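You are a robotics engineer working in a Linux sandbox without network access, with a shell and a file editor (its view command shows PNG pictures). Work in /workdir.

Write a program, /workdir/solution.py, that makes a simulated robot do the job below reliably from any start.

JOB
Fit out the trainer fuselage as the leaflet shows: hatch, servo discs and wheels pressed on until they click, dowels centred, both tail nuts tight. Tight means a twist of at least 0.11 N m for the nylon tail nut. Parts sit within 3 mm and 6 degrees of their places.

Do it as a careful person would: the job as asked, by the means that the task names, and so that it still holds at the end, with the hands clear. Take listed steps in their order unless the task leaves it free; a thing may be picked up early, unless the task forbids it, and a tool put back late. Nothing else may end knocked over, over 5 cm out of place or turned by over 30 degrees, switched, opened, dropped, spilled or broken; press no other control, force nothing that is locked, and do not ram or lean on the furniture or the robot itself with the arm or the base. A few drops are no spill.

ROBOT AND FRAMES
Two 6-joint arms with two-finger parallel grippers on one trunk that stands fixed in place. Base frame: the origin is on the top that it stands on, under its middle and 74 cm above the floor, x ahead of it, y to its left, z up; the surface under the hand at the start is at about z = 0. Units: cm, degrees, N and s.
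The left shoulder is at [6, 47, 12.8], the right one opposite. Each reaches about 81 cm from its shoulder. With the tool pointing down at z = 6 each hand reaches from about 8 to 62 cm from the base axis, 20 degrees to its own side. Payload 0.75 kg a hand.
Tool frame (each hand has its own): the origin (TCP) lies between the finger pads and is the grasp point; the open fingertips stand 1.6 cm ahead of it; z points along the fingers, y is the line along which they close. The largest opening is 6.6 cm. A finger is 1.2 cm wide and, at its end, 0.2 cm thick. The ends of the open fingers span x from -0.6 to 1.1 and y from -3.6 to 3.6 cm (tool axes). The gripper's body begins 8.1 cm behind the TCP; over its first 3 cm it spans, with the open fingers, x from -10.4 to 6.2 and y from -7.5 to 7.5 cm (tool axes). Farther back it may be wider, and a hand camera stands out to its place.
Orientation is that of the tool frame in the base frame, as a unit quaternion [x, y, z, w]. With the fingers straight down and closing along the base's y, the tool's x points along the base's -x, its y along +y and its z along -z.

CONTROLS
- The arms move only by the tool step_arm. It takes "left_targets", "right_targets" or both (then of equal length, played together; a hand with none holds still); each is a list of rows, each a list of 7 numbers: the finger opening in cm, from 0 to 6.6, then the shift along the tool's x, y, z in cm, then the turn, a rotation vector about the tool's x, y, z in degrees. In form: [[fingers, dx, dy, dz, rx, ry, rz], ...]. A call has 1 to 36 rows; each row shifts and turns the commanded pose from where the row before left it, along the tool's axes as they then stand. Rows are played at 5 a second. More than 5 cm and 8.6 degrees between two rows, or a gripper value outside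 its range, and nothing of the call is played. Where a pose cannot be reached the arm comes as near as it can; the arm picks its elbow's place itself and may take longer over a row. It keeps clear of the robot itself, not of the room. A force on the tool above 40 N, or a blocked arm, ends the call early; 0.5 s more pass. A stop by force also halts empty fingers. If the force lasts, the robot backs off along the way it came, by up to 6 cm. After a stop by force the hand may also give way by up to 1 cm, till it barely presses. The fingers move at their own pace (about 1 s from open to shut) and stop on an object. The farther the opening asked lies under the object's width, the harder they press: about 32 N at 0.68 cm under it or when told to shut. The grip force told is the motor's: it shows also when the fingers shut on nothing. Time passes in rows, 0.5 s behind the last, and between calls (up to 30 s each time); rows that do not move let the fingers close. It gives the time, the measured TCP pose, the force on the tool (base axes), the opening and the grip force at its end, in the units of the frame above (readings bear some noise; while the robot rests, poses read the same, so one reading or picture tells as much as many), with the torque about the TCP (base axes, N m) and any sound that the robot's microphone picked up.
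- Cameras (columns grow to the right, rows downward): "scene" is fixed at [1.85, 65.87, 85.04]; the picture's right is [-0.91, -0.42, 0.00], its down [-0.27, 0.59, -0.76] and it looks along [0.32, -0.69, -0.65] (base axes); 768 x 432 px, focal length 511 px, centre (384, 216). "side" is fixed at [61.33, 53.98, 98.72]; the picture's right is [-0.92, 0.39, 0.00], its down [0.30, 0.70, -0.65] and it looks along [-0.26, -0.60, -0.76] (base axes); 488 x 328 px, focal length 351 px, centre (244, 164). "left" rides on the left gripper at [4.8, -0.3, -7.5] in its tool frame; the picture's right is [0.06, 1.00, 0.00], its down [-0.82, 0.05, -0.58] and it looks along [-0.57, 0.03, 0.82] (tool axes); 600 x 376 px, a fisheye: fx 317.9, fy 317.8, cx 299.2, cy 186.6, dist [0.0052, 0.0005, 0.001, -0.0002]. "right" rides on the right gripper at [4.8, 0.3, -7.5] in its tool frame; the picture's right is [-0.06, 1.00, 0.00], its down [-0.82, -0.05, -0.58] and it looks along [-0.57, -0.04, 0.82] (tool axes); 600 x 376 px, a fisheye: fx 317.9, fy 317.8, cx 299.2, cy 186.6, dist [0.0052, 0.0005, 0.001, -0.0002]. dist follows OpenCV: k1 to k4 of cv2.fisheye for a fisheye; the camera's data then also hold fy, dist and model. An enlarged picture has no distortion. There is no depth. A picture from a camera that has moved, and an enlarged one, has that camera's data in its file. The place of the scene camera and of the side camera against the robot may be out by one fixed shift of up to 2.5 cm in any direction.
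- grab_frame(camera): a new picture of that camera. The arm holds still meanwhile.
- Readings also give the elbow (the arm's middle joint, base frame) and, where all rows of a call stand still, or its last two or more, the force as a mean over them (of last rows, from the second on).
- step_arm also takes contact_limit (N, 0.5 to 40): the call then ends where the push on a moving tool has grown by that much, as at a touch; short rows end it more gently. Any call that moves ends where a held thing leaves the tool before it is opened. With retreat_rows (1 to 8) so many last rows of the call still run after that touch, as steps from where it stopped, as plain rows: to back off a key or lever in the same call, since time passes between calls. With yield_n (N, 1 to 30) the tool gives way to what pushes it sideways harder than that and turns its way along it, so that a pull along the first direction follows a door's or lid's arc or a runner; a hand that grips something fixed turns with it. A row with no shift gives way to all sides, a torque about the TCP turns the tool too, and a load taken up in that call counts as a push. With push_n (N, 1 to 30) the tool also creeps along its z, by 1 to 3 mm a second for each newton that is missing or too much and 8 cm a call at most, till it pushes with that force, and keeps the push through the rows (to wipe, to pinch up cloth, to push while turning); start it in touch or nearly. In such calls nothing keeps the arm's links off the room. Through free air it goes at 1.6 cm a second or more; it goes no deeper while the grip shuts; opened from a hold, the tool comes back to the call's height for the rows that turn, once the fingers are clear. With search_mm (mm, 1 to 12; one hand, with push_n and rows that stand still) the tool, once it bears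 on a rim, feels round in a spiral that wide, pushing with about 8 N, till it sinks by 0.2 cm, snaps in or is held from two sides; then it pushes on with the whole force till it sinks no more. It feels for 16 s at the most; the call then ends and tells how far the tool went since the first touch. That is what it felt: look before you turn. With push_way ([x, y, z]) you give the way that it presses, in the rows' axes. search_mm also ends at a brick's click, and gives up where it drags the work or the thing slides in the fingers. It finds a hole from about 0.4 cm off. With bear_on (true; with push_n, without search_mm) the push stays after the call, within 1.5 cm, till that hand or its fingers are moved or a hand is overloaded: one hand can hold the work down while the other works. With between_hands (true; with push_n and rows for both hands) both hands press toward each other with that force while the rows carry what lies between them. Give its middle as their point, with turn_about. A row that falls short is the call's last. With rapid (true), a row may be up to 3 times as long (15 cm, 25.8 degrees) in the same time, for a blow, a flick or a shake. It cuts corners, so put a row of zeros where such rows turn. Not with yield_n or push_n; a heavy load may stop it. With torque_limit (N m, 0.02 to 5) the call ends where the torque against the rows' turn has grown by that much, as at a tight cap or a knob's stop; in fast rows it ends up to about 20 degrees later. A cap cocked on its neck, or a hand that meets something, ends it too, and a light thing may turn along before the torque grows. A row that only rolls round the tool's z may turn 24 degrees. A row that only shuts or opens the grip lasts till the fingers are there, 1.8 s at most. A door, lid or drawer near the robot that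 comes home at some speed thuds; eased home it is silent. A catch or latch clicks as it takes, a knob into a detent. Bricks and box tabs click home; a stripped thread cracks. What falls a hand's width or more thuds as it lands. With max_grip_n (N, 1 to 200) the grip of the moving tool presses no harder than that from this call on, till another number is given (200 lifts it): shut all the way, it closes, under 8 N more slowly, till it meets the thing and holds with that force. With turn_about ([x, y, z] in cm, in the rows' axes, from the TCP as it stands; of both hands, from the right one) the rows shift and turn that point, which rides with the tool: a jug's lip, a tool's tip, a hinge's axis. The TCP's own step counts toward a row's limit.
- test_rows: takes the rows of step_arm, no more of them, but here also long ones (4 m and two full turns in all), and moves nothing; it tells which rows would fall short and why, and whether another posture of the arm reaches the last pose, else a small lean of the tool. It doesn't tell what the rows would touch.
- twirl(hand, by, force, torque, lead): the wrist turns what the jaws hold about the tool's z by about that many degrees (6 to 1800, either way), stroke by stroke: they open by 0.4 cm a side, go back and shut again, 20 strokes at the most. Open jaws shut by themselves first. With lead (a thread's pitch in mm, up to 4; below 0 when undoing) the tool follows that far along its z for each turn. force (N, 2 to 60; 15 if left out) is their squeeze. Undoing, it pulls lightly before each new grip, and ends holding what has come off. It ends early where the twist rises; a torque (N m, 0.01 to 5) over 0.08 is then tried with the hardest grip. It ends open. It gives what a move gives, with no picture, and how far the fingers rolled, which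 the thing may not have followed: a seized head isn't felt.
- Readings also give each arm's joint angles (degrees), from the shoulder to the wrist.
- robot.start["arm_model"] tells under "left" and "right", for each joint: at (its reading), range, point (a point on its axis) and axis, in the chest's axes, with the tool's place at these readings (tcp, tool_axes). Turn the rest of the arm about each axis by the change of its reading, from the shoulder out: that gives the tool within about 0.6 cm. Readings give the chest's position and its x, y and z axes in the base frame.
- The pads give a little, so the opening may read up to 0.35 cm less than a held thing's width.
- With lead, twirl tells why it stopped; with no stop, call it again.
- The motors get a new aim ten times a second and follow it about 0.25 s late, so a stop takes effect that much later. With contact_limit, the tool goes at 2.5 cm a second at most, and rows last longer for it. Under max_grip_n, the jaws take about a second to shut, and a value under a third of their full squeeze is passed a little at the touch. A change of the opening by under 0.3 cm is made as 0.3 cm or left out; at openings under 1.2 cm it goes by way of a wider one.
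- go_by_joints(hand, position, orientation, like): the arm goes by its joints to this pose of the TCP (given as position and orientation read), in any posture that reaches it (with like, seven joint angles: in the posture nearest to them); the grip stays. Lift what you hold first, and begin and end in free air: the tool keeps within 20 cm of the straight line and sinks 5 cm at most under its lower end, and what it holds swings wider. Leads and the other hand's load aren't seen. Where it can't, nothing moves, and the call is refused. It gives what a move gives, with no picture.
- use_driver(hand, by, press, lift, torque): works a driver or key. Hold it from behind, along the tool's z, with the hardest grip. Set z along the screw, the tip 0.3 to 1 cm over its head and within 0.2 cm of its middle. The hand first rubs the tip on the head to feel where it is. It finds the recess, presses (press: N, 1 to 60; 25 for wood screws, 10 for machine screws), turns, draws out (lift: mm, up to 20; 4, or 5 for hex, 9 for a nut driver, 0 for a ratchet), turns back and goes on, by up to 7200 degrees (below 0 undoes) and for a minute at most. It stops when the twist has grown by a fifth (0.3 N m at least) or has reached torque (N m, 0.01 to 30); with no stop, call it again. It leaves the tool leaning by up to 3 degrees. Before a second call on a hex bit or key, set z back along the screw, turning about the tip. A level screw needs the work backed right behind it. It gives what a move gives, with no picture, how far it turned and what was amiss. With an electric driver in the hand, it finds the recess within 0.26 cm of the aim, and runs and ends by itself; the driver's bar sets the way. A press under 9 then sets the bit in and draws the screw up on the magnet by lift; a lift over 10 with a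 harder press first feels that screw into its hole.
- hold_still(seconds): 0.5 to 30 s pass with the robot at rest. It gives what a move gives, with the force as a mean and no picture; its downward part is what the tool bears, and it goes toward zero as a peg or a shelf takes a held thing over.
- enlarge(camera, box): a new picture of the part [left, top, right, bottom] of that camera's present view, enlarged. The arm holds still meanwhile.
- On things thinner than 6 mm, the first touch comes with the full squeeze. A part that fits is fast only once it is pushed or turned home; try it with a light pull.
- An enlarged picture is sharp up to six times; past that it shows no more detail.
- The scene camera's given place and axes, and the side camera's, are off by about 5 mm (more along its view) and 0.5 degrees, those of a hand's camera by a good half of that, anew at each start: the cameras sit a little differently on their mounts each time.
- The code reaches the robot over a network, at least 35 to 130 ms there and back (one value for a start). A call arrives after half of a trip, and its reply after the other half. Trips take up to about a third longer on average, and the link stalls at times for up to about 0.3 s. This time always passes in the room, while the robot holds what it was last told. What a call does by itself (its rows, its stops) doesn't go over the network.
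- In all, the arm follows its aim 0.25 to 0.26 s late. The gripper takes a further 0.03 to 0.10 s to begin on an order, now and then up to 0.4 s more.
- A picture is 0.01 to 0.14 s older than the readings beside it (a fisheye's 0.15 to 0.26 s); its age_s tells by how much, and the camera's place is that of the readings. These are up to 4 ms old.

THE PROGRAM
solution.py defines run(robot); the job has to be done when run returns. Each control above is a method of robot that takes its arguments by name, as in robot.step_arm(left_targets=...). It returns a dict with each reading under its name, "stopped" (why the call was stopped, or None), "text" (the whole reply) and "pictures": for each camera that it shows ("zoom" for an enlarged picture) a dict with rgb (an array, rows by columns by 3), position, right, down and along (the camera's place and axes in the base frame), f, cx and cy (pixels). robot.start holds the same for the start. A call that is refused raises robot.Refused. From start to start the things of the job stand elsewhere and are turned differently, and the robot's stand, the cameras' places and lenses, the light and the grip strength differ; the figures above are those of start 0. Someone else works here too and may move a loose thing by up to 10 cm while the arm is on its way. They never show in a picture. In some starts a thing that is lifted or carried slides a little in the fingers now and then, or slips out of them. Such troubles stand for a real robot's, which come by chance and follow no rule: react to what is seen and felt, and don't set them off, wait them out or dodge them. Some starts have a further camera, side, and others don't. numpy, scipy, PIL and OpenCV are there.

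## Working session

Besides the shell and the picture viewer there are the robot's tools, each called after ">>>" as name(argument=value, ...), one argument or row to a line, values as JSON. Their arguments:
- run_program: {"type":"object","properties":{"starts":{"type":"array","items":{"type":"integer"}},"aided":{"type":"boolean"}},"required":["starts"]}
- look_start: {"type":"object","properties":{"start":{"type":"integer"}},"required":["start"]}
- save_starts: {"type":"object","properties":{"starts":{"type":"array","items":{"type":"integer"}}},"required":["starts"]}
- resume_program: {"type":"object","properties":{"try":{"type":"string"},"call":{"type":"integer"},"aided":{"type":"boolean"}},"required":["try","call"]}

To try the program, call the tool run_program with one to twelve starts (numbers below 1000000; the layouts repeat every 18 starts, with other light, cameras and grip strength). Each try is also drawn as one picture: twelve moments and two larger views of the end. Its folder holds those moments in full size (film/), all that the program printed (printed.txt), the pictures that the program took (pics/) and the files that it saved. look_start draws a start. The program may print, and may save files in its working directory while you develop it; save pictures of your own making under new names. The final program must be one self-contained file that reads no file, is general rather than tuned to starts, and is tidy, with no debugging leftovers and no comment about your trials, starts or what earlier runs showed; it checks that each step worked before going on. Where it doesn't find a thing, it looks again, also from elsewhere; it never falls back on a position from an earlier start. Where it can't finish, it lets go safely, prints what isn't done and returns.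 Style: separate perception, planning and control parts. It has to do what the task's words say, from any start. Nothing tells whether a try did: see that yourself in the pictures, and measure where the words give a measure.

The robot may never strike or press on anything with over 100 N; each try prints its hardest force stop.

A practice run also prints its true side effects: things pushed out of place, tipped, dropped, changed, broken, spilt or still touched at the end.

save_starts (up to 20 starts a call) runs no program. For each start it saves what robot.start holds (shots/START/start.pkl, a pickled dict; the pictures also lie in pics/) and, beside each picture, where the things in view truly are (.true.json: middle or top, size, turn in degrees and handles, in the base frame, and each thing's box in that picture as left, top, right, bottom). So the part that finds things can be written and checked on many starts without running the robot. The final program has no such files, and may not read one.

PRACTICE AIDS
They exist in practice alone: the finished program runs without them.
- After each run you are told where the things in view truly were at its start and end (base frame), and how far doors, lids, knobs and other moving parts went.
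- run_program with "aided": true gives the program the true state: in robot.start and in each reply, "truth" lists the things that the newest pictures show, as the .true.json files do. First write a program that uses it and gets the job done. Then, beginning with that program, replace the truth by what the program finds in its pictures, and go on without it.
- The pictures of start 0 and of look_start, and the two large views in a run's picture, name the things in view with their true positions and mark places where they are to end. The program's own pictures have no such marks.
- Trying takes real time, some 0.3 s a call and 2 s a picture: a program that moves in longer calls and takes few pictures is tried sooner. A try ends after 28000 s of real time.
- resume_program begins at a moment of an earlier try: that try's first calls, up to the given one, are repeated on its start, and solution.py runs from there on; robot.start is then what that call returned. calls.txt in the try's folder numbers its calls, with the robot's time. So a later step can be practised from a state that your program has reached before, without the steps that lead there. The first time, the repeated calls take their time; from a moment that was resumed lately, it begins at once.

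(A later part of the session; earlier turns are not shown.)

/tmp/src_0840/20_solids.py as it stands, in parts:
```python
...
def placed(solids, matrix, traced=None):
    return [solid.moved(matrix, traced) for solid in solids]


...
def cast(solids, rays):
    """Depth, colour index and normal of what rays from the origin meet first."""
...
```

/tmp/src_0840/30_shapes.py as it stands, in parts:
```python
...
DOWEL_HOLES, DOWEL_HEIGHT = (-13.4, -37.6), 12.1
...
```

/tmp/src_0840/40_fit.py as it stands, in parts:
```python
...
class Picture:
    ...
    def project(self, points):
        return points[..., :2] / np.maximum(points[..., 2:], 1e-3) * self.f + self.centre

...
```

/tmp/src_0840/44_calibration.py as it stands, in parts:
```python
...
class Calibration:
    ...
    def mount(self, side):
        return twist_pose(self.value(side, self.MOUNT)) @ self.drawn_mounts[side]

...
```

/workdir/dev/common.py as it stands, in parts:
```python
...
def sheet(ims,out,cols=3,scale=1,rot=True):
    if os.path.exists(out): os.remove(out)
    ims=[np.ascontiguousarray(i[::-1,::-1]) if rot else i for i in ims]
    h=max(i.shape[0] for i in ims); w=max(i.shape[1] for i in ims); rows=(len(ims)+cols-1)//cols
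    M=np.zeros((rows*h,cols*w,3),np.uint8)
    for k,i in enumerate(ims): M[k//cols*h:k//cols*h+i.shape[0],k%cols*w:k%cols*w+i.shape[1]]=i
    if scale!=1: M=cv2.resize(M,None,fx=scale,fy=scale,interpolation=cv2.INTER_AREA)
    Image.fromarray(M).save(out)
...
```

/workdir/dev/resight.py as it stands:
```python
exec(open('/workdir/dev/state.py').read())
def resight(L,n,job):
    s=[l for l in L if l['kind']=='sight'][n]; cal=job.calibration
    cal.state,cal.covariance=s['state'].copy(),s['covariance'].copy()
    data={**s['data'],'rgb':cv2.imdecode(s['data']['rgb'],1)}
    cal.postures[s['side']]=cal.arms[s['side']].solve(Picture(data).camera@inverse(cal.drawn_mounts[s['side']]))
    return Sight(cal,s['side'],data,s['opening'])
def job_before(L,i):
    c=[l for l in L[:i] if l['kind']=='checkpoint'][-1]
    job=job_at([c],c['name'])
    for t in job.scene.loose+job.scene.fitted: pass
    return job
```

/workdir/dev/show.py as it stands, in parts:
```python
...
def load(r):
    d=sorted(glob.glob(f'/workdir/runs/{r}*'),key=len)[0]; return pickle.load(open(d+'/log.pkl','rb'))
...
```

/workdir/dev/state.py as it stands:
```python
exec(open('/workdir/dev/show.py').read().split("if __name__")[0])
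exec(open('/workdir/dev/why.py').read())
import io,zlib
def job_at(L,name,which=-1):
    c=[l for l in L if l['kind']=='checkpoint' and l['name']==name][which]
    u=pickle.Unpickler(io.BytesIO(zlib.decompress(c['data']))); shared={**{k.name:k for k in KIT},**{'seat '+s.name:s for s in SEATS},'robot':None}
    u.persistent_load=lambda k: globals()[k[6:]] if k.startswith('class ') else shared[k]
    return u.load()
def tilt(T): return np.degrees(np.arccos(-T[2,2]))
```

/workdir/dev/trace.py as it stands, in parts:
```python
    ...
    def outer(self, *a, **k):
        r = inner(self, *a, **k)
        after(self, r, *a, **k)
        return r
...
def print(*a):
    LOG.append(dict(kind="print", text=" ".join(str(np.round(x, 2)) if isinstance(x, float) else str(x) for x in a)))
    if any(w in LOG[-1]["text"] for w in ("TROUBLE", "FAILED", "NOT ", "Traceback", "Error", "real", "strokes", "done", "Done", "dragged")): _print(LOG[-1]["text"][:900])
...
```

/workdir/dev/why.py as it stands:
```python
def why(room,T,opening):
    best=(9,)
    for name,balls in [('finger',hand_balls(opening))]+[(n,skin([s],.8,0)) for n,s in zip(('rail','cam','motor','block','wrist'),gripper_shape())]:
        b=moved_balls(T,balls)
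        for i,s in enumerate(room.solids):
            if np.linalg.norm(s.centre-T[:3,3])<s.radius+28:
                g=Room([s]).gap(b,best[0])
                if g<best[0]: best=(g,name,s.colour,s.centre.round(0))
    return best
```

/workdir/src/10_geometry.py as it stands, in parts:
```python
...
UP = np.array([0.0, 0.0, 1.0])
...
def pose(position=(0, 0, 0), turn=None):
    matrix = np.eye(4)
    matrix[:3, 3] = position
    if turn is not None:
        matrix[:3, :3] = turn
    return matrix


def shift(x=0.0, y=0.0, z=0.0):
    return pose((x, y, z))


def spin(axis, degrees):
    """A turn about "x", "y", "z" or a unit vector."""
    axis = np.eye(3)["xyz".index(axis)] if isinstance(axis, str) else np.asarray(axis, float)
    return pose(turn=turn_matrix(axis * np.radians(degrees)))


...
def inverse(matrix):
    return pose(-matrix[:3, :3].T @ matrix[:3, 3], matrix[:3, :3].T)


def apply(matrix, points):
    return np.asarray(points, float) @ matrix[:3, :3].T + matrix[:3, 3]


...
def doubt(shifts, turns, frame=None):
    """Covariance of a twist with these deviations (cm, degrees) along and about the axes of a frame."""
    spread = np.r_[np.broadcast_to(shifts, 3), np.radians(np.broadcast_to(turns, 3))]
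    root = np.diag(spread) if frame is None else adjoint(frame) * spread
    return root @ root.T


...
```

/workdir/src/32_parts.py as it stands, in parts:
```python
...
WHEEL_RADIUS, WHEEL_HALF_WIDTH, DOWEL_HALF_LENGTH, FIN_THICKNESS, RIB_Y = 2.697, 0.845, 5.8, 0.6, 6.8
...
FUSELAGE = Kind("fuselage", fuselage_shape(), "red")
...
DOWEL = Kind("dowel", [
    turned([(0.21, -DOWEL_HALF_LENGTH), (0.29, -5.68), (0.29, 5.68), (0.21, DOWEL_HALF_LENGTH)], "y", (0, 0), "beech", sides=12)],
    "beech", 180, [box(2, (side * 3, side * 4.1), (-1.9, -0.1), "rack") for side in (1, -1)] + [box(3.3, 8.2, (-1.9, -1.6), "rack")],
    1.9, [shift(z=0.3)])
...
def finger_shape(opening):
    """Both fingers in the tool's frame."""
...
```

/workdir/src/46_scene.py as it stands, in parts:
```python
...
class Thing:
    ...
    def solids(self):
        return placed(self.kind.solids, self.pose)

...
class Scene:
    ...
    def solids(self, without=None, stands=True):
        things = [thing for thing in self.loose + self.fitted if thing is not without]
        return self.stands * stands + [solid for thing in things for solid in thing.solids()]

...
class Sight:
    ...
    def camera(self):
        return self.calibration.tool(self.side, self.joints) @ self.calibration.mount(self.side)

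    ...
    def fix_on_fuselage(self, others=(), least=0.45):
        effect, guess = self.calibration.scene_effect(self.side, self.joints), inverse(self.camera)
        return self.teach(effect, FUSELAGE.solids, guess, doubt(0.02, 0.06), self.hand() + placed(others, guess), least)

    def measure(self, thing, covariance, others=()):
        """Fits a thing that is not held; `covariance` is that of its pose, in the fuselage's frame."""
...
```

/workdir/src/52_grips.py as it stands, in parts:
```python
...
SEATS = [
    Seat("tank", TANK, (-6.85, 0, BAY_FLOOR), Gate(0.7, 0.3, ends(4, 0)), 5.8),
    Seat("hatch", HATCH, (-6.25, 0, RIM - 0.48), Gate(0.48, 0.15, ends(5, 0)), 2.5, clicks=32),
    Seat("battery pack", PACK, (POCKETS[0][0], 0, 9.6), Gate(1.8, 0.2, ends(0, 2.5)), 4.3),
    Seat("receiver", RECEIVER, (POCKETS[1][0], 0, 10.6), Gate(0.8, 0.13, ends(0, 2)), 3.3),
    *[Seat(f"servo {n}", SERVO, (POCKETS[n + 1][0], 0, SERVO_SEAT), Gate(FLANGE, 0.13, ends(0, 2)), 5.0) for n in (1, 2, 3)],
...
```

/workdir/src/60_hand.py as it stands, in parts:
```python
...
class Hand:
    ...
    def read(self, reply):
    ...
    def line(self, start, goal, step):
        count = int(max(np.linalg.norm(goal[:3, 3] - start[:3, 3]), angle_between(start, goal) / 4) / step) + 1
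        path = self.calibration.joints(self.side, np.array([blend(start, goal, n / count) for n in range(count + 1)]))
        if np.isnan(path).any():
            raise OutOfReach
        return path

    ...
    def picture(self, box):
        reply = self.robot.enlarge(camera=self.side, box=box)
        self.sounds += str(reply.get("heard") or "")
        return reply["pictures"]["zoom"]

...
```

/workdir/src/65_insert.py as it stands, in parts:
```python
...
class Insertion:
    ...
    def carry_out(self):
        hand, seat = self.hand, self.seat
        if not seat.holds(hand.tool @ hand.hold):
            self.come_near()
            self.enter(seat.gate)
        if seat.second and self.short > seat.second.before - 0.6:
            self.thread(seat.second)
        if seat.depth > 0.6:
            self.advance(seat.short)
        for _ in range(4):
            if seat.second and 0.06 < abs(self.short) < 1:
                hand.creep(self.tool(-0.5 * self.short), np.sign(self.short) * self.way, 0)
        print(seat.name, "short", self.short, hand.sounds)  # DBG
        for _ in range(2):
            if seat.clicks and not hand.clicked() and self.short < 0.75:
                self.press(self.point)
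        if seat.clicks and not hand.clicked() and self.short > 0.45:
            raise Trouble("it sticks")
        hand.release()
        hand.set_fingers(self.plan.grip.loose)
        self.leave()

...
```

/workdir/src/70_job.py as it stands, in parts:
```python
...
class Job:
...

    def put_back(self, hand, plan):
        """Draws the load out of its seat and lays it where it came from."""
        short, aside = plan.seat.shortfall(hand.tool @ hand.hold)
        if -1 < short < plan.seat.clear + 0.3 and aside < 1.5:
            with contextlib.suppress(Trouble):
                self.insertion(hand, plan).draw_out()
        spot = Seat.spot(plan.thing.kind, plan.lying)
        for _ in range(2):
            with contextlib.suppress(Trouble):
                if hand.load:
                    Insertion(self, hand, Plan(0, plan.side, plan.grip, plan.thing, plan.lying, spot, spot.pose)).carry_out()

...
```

View /workdir/v/a.png

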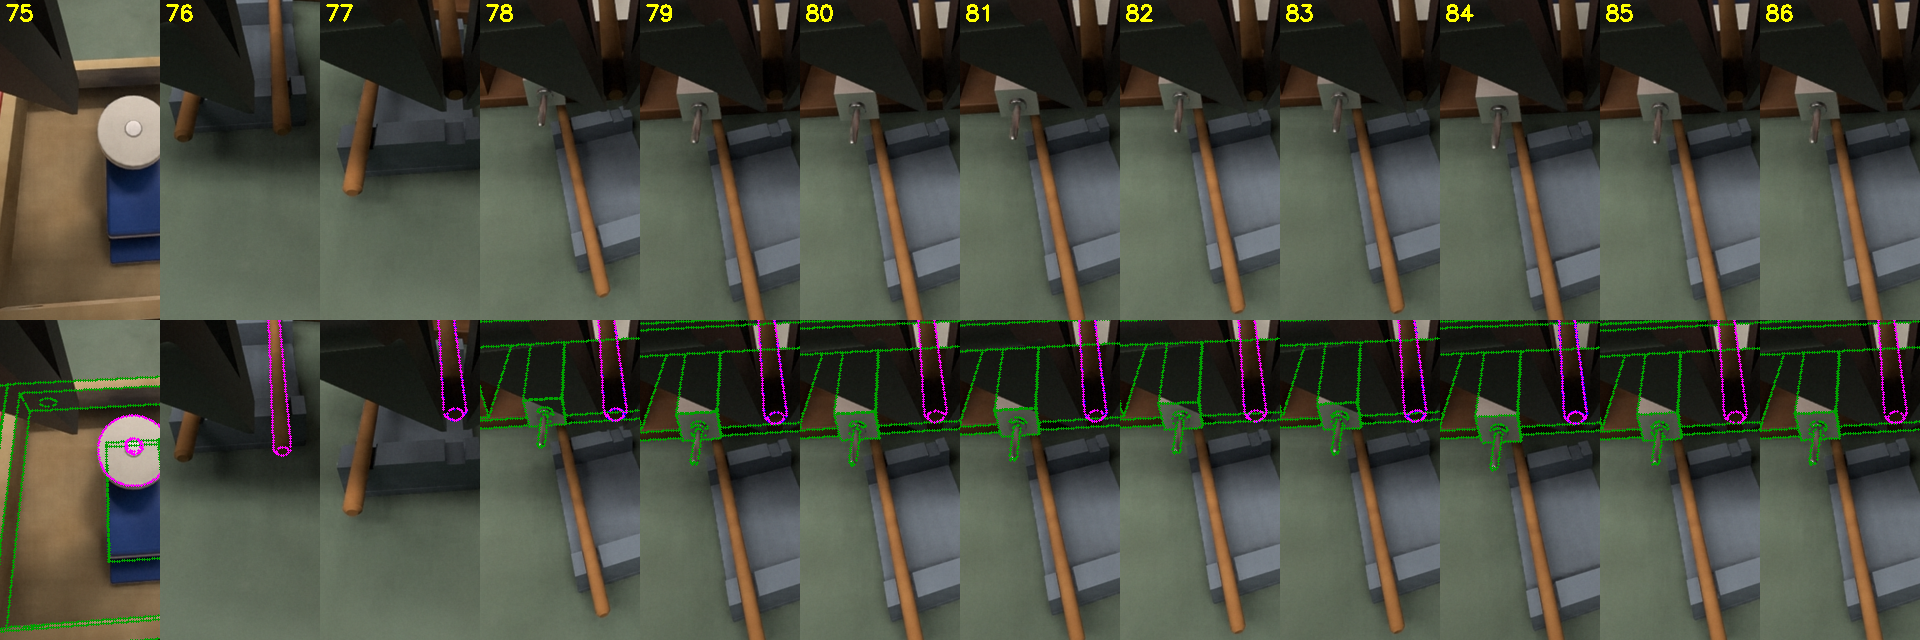

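```bash
cd /workdir && cat > /tmp/th3.py <<'E'
exec(open('/workdir/dev/resight.py').read())
def tip_rise(s, where):
    """How much higher the tip of a dowel truly is"""
    rises = np.linspace(-1.5, 1.5, 121)
    tip = apply(where, (0, -DOWEL_HALF_LENGTH, 0))
    view = inverse(s.camera); hiding = placed(finger_shape(s.opening), inverse(s.calibration.mount(s.side))) + placed(FUSELAGE.solids, view)
    def hues(points):
        points = apply(view, points)
        across = view[:3, 0]
        px = s.picture.project(points + np.array([-0.07, 0, 0.07])[:, None, None] * across)
        c = np.log(s.picture.read(px, 0.8).mean(0) + 15)
        return -np.diff(c), cast(hiding, points)[0] > 0.985, px[1]
    body, seen, _ = hues(apply(where, np.outer(np.linspace(-4.3, 0, 30), (0, 1, 0))))
    own = np.median(body[seen][:12], axis=0)
    h, seen, px = hues(tip + np.outer(rises + 0.21, UP))
    d = np.linalg.norm((h - own) * [1, 0.6], axis=1)
    score = np.clip(TH - d, -0.04, 0.04) * seen
    return rises[np.cumsum(score).argmax()], d, px, seen
TH=0.1
ims=[]; mode=sys.argv[1]; most=int(sys.argv[2])
for r in sys.argv[3:]:
    L=load(r); count=0
    for i,l in enumerate(L):
        if l['kind']=='sight' and dict(t='thread',e='enter',c='come_near')[mode] in l['by'] and 'put_back' not in l['by']:
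            n=l['number']; name=[c for c in L[:i] if c['kind']=='checkpoint'][-1]['name']
            if 'dowel' not in name: continue
            job=job_before(L,i); seat=[s for s in SEATS if s.name==name][0]
            s=resight(L,n,job); s.fix_on_fuselage(job.scene.solids())
            h=[c for c in L[:i+3] if c['kind']=='fit' and c['name']=='dowel'][-1]
            where=s.camera@h['pose']
            if where[1,1]<0: where=where@spin('z',180)
            if where[2,3]<8: continue
            count+=1
            if count>most: break
            if mode=='t':
                guess=shift(y=where[1,3])@seat.pose
                cov=doubt([.03,.04,.03],[1.5,.01,1.5],shift(seat.pose[0,3],3.8,DOWEL_HEIGHT))
                where=s.measure(Thing(DOWEL,guess),cov,job.scene.solids([t for t in job.scene.loose if t.kind is DOWEL][0])).pose
            rise,d,px,seen=tip_rise(s,where); tip=apply(where,(0,-5.8,0))
            x0,y0=(px[60]-[14,30]).astype(int); k=4
            crop=cv2.resize(np.pad(s.picture.rgb,((60,60),(60,60),(0,0)))[y0+60:y0+120,x0+60:x0+88],None,fx=k,fy=k,interpolation=cv2.INTER_CUBIC)
            plot=np.full((240,60,3),255,np.uint8)
            for v in (0,.1,.2): cv2.line(plot,(int(v*200),0),(int(v*200),239),(200,200,200))
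            for p,v,ok in zip(px,d,seen): cv2.circle(plot,(int(min(v,.29)*200),int((p[1]-y0+.5)*k)),1,(255,0,0) if ok else (0,200,200),-1)
            cv2.circle(crop,tuple(((px[60]-[x0,y0]+.5)*k).astype(int)),2,(0,0,255),-1)
            cv2.circle(crop,tuple(((px[int(round(rise/.025))+60]-[x0,y0]+.5)*k).astype(int)),2,(0,255,0),-1)
            im=np.ascontiguousarray(np.hstack([crop,plot[:,::-1]])[::-1,::-1]); cv2.putText(im,f'{r[-2:]}:{n}',(0,14),0,.45,(0,0,0),1); cv2.putText(im,f'{rise:.2f}',(0,30),0,.45,(0,0,0),1); cv2.putText(im,f'{tip[2]+rise-12.1:.2f}',(0,46),0,.45,(0,0,255),1); ims.append(im)
sheet(ims,f'/workdir/v/{mode}.png',10,1,rot=False)
E
(python /tmp/th3.py c 3 031_start{19,20,21,22,23,24,25,26,27,28,29,30} & python /tmp/th3.py e 4 031_start{19,20,21,22,24,25,26,27,28,30}; wait)
```

```text
(no output)
```

View /workdir/v/c.png

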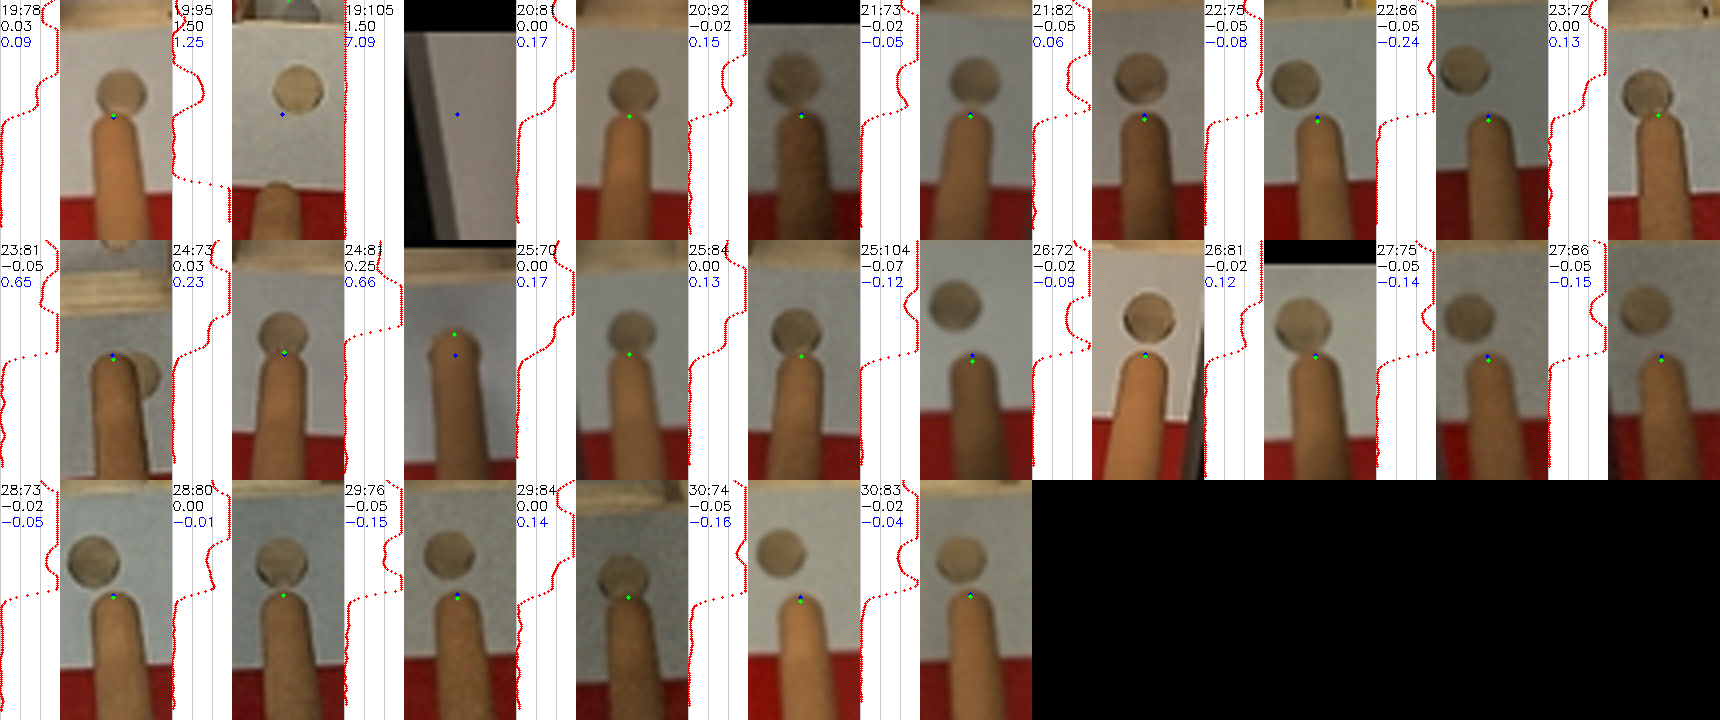

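View /workdir/v/e.png

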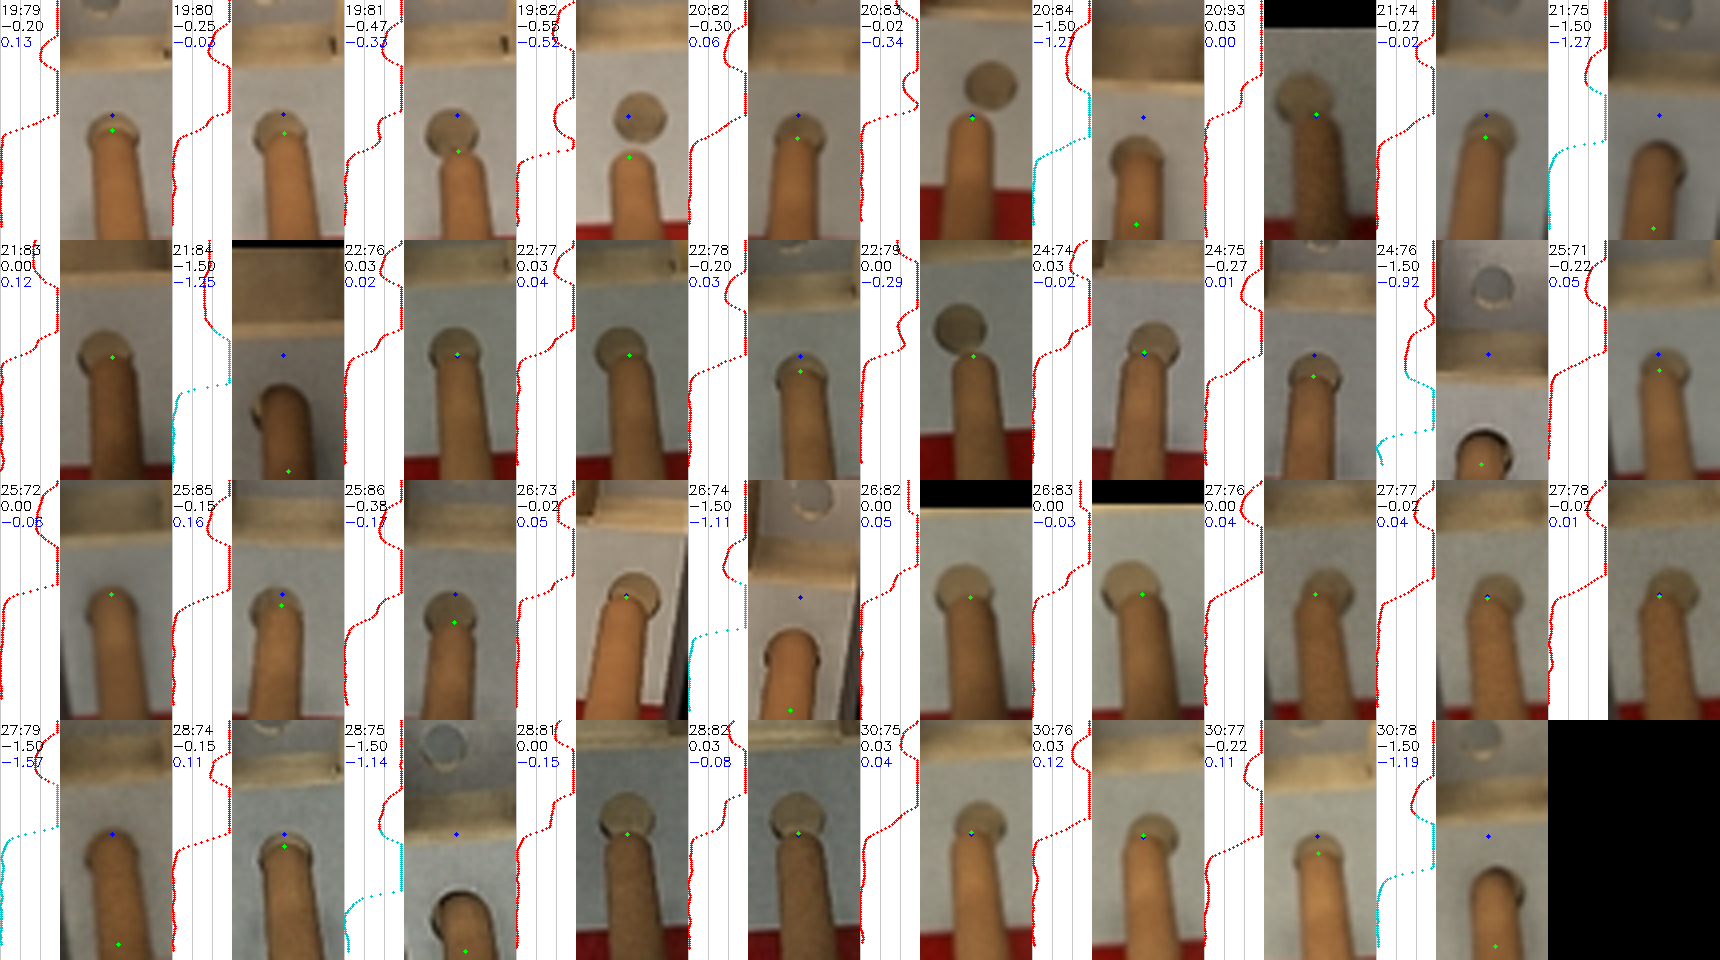

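```bash
cd /workdir && python - <<'E'
s=open('/tmp/th3.py').read()
s=s.replace("rises = np.linspace(-1.5, 1.5, 121)","rises = np.linspace(-2, 2, 161)").replace("px[60]","px[80]").replace("/.025))+60","/.025))+80")
s=s.replace("np.linspace(-4.3, 0, 30)","np.linspace(-5, 3, 60)").replace("own = np.median(body[seen][:12], axis=0)","own = np.median(body[seen & (np.abs(body[:, 0] - 0.4) < 0.2)][:12], axis=0)")
s=s.replace("h=[c for c in L[:i+3] if c['kind']=='fit' and c['name']=='dowel'][-1]","h=[c for c in L[:i+2] if c['kind']=='fit' and c['name']=='dowel'][-1]")
s=s.replace("            where=s.camera@h['pose']\n","            where=s.camera@h['pose']\n")
open('/tmp/th3.py','w').write(s)
E
(python /tmp/th3.py t 4 031_start{19,20,21,22,23,24,25,26,27,28,29,30} & python /tmp/th3.py e 20 031_start19; wait)
```

```text
(no output)
```

View /workdir/v/t.png

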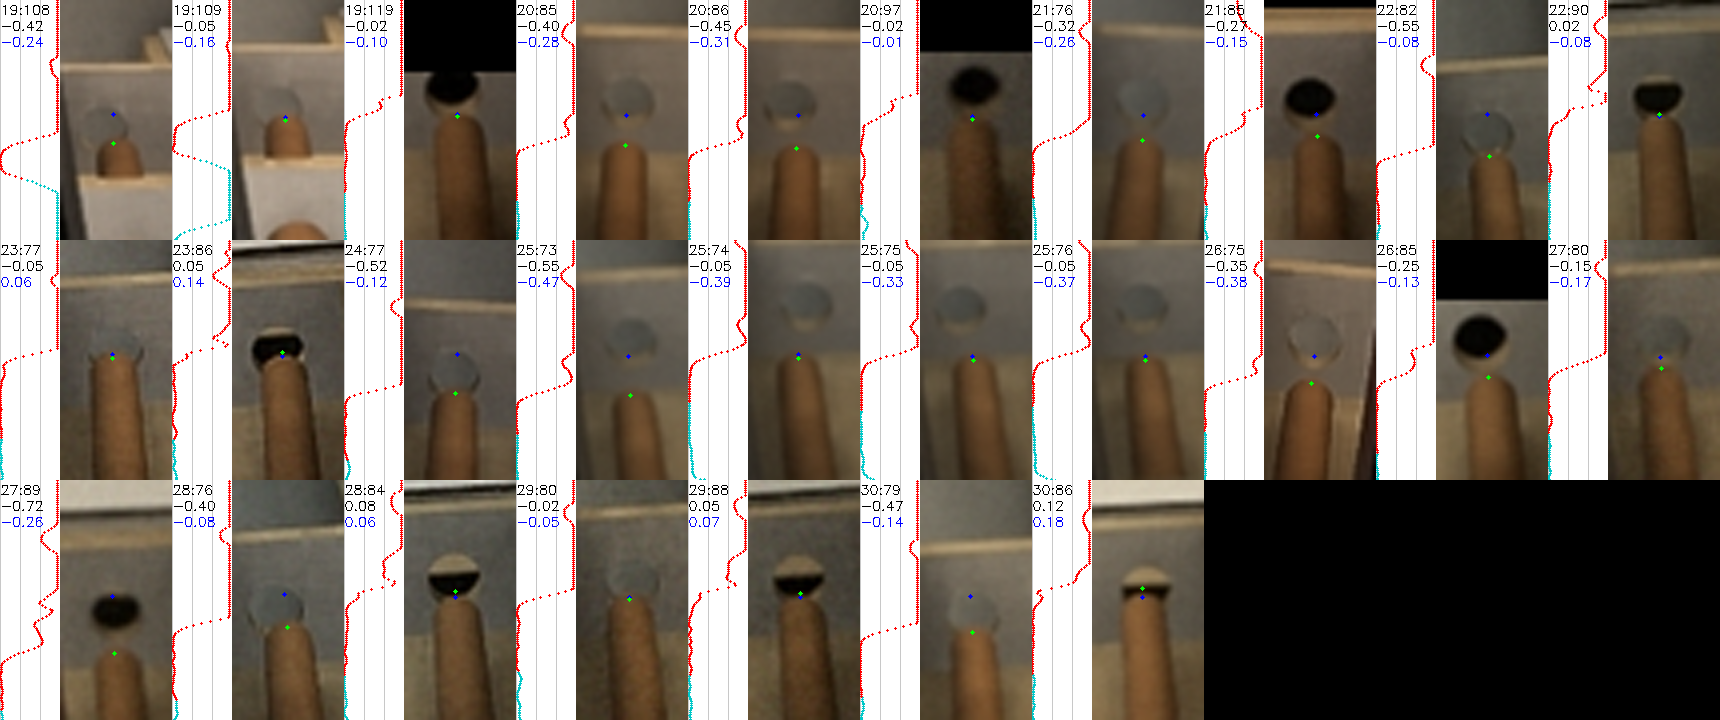

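View /workdir/v/e.png

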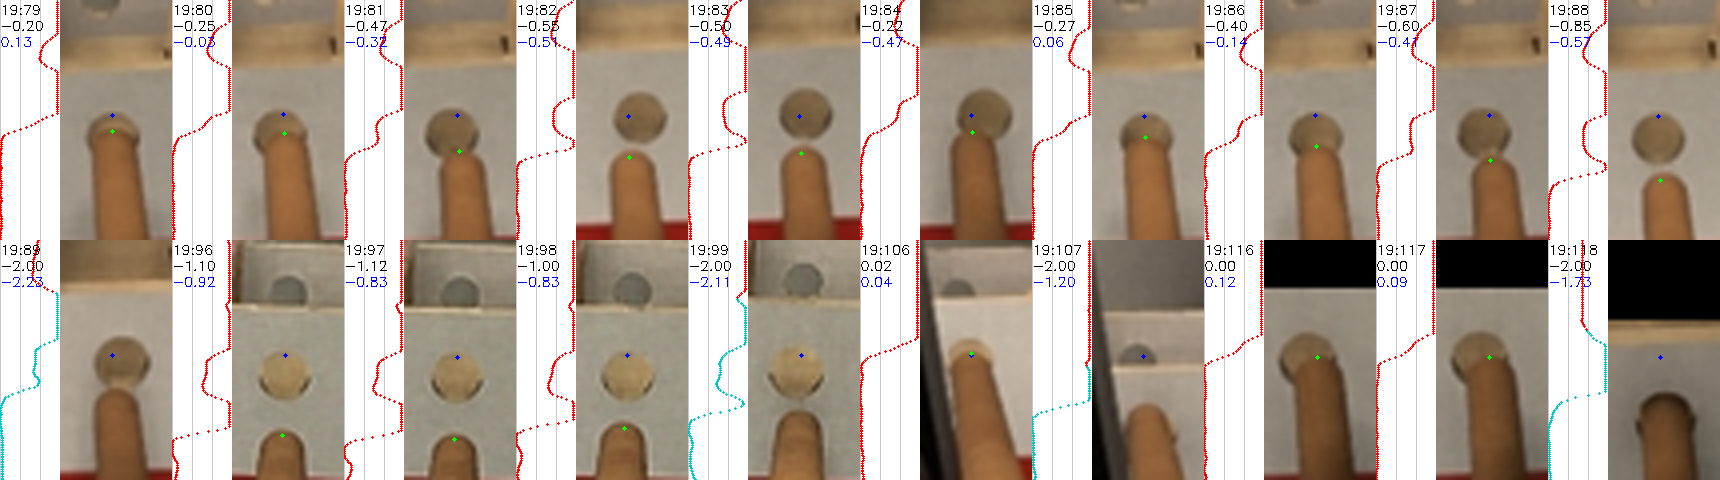

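```bash
cd /workdir && python - <<'E'
exec(open('/workdir/dev/state.py').read())
tot=0
for r in sorted(glob.glob('runs/0[23]*/log.pkl')):
    try: L=pickle.load(open(r,'rb'))
    except Exception: continue
    tot+=sum(l['kind']=='print' and 'grip miss' in l['text'] for l in L)
    for i,l in enumerate(L):
        if l['kind']=='print' and ('slipped' in l['text'] or 'not in the hand' in l['text'] or 'left the' in l['text']):
            p=[x for x in L[:i] if x['kind'] in('play','send')][-1]
            print(r[5:16],i,l['text'][:130],'|',p['by'][-45:])
print(tot)
E
```

```text
024_start6/ 122 tailplane TROUBLE it slipped out of the fingers | _checked/fit_part/carry_out/pick/slide/follow
024_start6/ 400 left tail nut TROUBLE stopped in row 7 (right hand): the held thing left the tool; the commanded pose is now the measured one | n/experiment/_checked/fit_part/tighten/follow
025_start10 381 servo disc 1 TROUBLE it is not in the hand as it was at [-40.12  10.27   0.43] from [-40.12  10.27   0.43] | step/_checked/fit_part/carry_out/slide/follow
025_start10 430 servo disc 1 TROUBLE it is not in the hand as it was at [-40.09  10.26   0.46] from [-40.09  10.26   0.46] | step/_checked/fit_part/carry_out/slide/follow
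025_start10 470 servo disc 1 TROUBLE it is not in the hand as it was at [-40.21  10.16   0.4 ] from [-40.21  10.16   0.4 ] | step/_checked/fit_part/carry_out/slide/follow
025_start10 615 servo disc 3 TROUBLE it is not in the hand as it was at [-34.34   8.73   0.51] from [-34.34   8.73   0.51] | step/_checked/fit_part/carry_out/slide/follow
025_start10 653 servo disc 3 TROUBLE it is not in the hand as it was at [-34.18   8.9    0.52] from [-34.18   8.9    0.52] | step/_checked/fit_part/carry_out/slide/follow
025_start10 700 servo disc 3 TROUBLE it is not in the hand as it was at [-25.58  13.75   0.26] from [-25.58  13.75   0.26] | step/_checked/fit_part/carry_out/slide/follow
025_start10 705 TROUBLE in putting back it is not in the hand as it was | recover/put_back/insert/move/go/travel/follow
025_start10 727 servo disc 3 TROUBLE it is not in the hand as it was at [-25.57  13.75   0.31] from [-25.57  13.75   0.31] | step/_checked/fit_part/carry_out/slide/follow
025_start10 920 front dowel TROUBLE it is not in the hand as it was at [-11.83  15.25   1.82] from [-11.83  15.25   1.82] | d/fit_part/carry_out/insert/enter/wiggle/push
025_start10 1198 front dowel TROUBLE it is not in the hand as it was at [-13.63   1.99  11.89] from [-13.63   1.99  11.89] | /_checked/fit_part/carry_out/take/set_fingers
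025_start10 1465 front dowel TROUBLE it is not in the hand as it was at [-11.71  15.18   1.84] from [-11.71  15.18   1.84] | checked/fit_part/carry_out/insert/wiggle/push
025_start10 1615 rear dowel TROUBLE it is not in the hand as it was at [-12.26  16.39   1.89] from [-12.26  16.39   1.89] | checked/fit_part/carry_out/insert/wiggle/push
025_start10 1735 rear dowel TROUBLE it is not in the hand as it was at [-13.02  15.34   1.87] from [-13.02  15.34   1.87] | ecked/fit_part/carry_out/insert/stroke/follow
025_start11 638 front dowel TROUBLE it is not in the hand as it was at [-18.27  15.75   1.79] from [-18.27  15.75   1.79] | checked/fit_part/carry_out/insert/wiggle/push
025_start11 749 front dowel TROUBLE it is not in the hand as it was at [-15.33  16.29   1.83] from [-15.33  16.29   1.83] | checked/fit_part/carry_out/insert/wiggle/push
025_start11 861 front dowel TROUBLE it is not in the hand as it was at [-15.65  16.53   1.82] from [-15.65  16.53   1.82] | checked/fit_part/carry_out/insert/wiggle/push
025_start11 1085 front dowel TROUBLE it slipped out of the fingers at [-13.38   2.66  14.38] from [-13.49   2.69  11.62] | step/_checked/fit_part/carry_out/slide/follow
025_start11 1518 rear dowel TROUBLE it slipped out of the fingers at [-37.04   1.56  13.12] from [-19.27  15.75   1.79] | d/fit_part/carry_out/insert/enter/wiggle/push
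025_start12 637 TROUBLE in putting back it slipped out of the fingers | recover/put_back/insert/move/go/travel/follow
025_start12 761 servo disc 2 TROUBLE it is not in the hand as it was at [-34.95   9.58   0.45] from [-34.95   9.58   0.45] | step/_checked/fit_part/carry_out/slide/follow
025_start12 900 servo disc 2 TROUBLE it is not in the hand as it was at [-34.84   9.41   0.53] from [-34.84   9.41   0.53] | step/_checked/fit_part/carry_out/slide/follow
025_start12 905 TROUBLE in putting back it is not in the hand as it was | recover/put_back/insert/move/go/travel/follow
025_start12 1028 servo disc 2 TROUBLE it is not in the hand as it was at [-34.23   9.61   0.47] from [-34.23   9.61   0.47] | step/_checked/fit_part/carry_out/slide/follow
025_start12 1033 TROUBLE in putting back it is not in the hand as it was | recover/put_back/insert/move/go/travel/follow
025_start12 1156 servo disc 2 TROUBLE it is not in the hand as it was at [-34.87   9.67   0.49] from [-34.87   9.67   0.49] | step/_checked/fit_part/carry_out/slide/follow
025_start12 1161 TROUBLE in putting back it is not in the hand as it was | recover/put_back/insert/move/go/travel/follow
025_start12 1380 front dowel TROUBLE it is not in the hand as it was at [-10.15  13.77   1.75] from [-10.15  13.77   1.75] | t_part/carry_out/insert/move/go/travel/follow
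025_start12 1695 front dowel TROUBLE it is not in the hand as it was at [-13.55  12.8    1.79] from [-13.55  12.8    1.79] | checked/fit_part/carry_out/insert/wiggle/push
025_start13 281 fin TROUBLE it is not in the hand as it was at [ 12.03 -16.2    5.78] from [ 12.03 -16.2    5.78] | t_part/carry_out/insert/move/go/travel/follow
025_start15 672 front dowel TROUBLE it is not in the hand as it was at [-13.41   0.54  12.29] from [-13.41   0.54  12.29] | checked/fit_part/carry_out/insert/wiggle/push
025_start15 1009 front dowel TROUBLE it is not in the hand as it was at [-10.18  13.6    1.81] from [-10.18  13.6    1.81] | checked/fit_part/carry_out/insert/wiggle/push
025_start5/ 479 servo disc 1 TROUBLE it is not in the hand as it was at [-46.69  11.06   0.18] from [-46.69  11.06   0.18] | ed/fit_part/carry_out/insert/enter/press/push
025_start5/ 481 TROUBLE in putting back it slipped out of the fingers | recover/put_back/insert/move/go/travel/follow
025_start7/ 112 hatch TROUBLE it is not in the hand as it was at [-4.02 12.66  1.08] from [-4.02 12.66  1.08] | t_part/carry_out/insert/move/go/travel/follow
025_start7/ 118 TROUBLE in putting back it is not in the hand as it was | recover/put_back/insert/move/go/travel/follow
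025_start7/ 332 servo 2 TROUBLE it slipped out of the fingers at [-35.73  15.35  11.41] from [-39.58  21.16   2.07] | t_part/carry_out/insert/move/go/travel/follow
025_start7/ 1120 servo disc 3 TROUBLE it is not in the hand as it was at [-34.49   8.67   0.51] from [-34.49   8.67   0.51] | step/_checked/fit_part/carry_out/slide/follow
025_start7/ 1158 servo disc 3 TROUBLE it is not in the hand as it was at [-34.36   8.78   0.47] from [-34.36   8.78   0.47] | step/_checked/fit_part/carry_out/slide/follow
025_start7/ 1196 servo disc 3 TROUBLE it is not in the hand as it was at [-34.21   8.79   0.44] from [-34.21   8.79   0.44] | step/_checked/fit_part/carry_out/slide/follow
025_start7/ 1234 servo disc 3 TROUBLE it is not in the hand as it was at [-34.01   8.86   0.45] from [-34.01   8.86   0.45] | step/_checked/fit_part/carry_out/slide/follow
025_start7/ 1272 servo disc 3 TROUBLE it is not in the hand as it was at [-33.9    8.94   0.46] from [-33.9    8.94   0.46] | step/_checked/fit_part/carry_out/slide/follow
025_start7/ 1277 TROUBLE in putting back it is not in the hand as it was | recover/put_back/insert/move/go/travel/follow
025_start7/ 1299 servo disc 3 TROUBLE it is not in the hand as it was at [-34.3    9.42   0.47] from [-34.3    9.42   0.47] | step/_checked/fit_part/carry_out/slide/follow
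025_start7/ 1304 TROUBLE in putting back it is not in the hand as it was | recover/put_back/insert/move/go/travel/follow
025_start7/ 1326 servo disc 3 TROUBLE it is not in the hand as it was at [-33.27   8.94   0.47] from [-33.27   8.94   0.47] | step/_checked/fit_part/carry_out/slide/follow
025_start7/ 1331 TROUBLE in putting back it is not in the hand as it was | recover/put_back/insert/move/go/travel/follow
025_start7/ 1353 servo disc 3 TROUBLE it is not in the hand as it was at [-33.12   8.97   0.46] from [-33.12   8.97   0.46] | step/_checked/fit_part/carry_out/slide/follow
025_start7/ 1358 TROUBLE in putting back it is not in the hand as it was | recover/put_back/insert/move/go/travel/follow
025_start7/ 1795 front dowel TROUBLE it is not in the hand as it was at [-17.98  14.17   1.78] from [-17.98  14.17   1.78] | checked/fit_part/carry_out/insert/wiggle/push
025_start7/ 1880 front dowel TROUBLE it is not in the hand as it was at [-17.91  14.59   1.82] from [-17.91  14.59   1.82] | checked/fit_part/carry_out/insert/wiggle/push
025_start8/ 625 TROUBLE in putting back it is not in the hand as it was | recover/put_back/insert/move/go/travel/follow
025_start8/ 1017 right wheel TROUBLE stopped in row 4 (left hand): the held thing left the tool; the commanded pose is now the measured one at [ -9 | part/carry_out/insert/let_go/shove/press/push
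026_start11 573 right wheel TROUBLE stopped in row 4 (left hand): the held thing left the tool; the commanded pose is now the measured one at [-9. | carry_out/carry_out/let_go/shove/slide/follow
026_start12 302 servo disc 3 TROUBLE it is not in the hand as it was at [-34.99   9.53   0.51] from [-34.99   9.53   0.51] | step/_checked/fit_part/carry_out/slide/follow
026_start12 468 front dowel TROUBLE it is not in the hand as it was at [-10.12  13.79   1.75] from [-10.12  13.79   1.75] | it_part/carry_out/carry_out/enter/wiggle/push
026_start5/ 271 servo disc 3 TROUBLE it is not in the hand as it was at [-36.89   9.15   0.49] from [-36.89   9.15   0.49] | step/_checked/fit_part/carry_out/slide/follow
030_start0/ 154 fin TROUBLE it slipped out of the fingers at [ 15.08 -17.48   7.82] from [ 14.78 -17.33   5.82] | step/_checked/fit_part/carry_out/trace/follow
030_start1/ 157 fin TROUBLE it slipped out of the fingers at [ 17.78 -23.32   8.88] from [ 17.2  -23.25   5.62] | step/_checked/fit_part/carry_out/trace/follow
030_start1/ 181 fin TROUBLE it slipped out of the fingers at [ 16.05 -23.03   7.52] from [ 15.78 -23.16   5.47] | step/_checked/fit_part/carry_out/trace/follow
031_start24 718 rear dowel TROUBLE it slipped out of the fingers at [-37.61  10.42  12.12] from [-16.41  16.64   1.84] | it_part/carry_out/carry_out/enter/creep_along
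641
```

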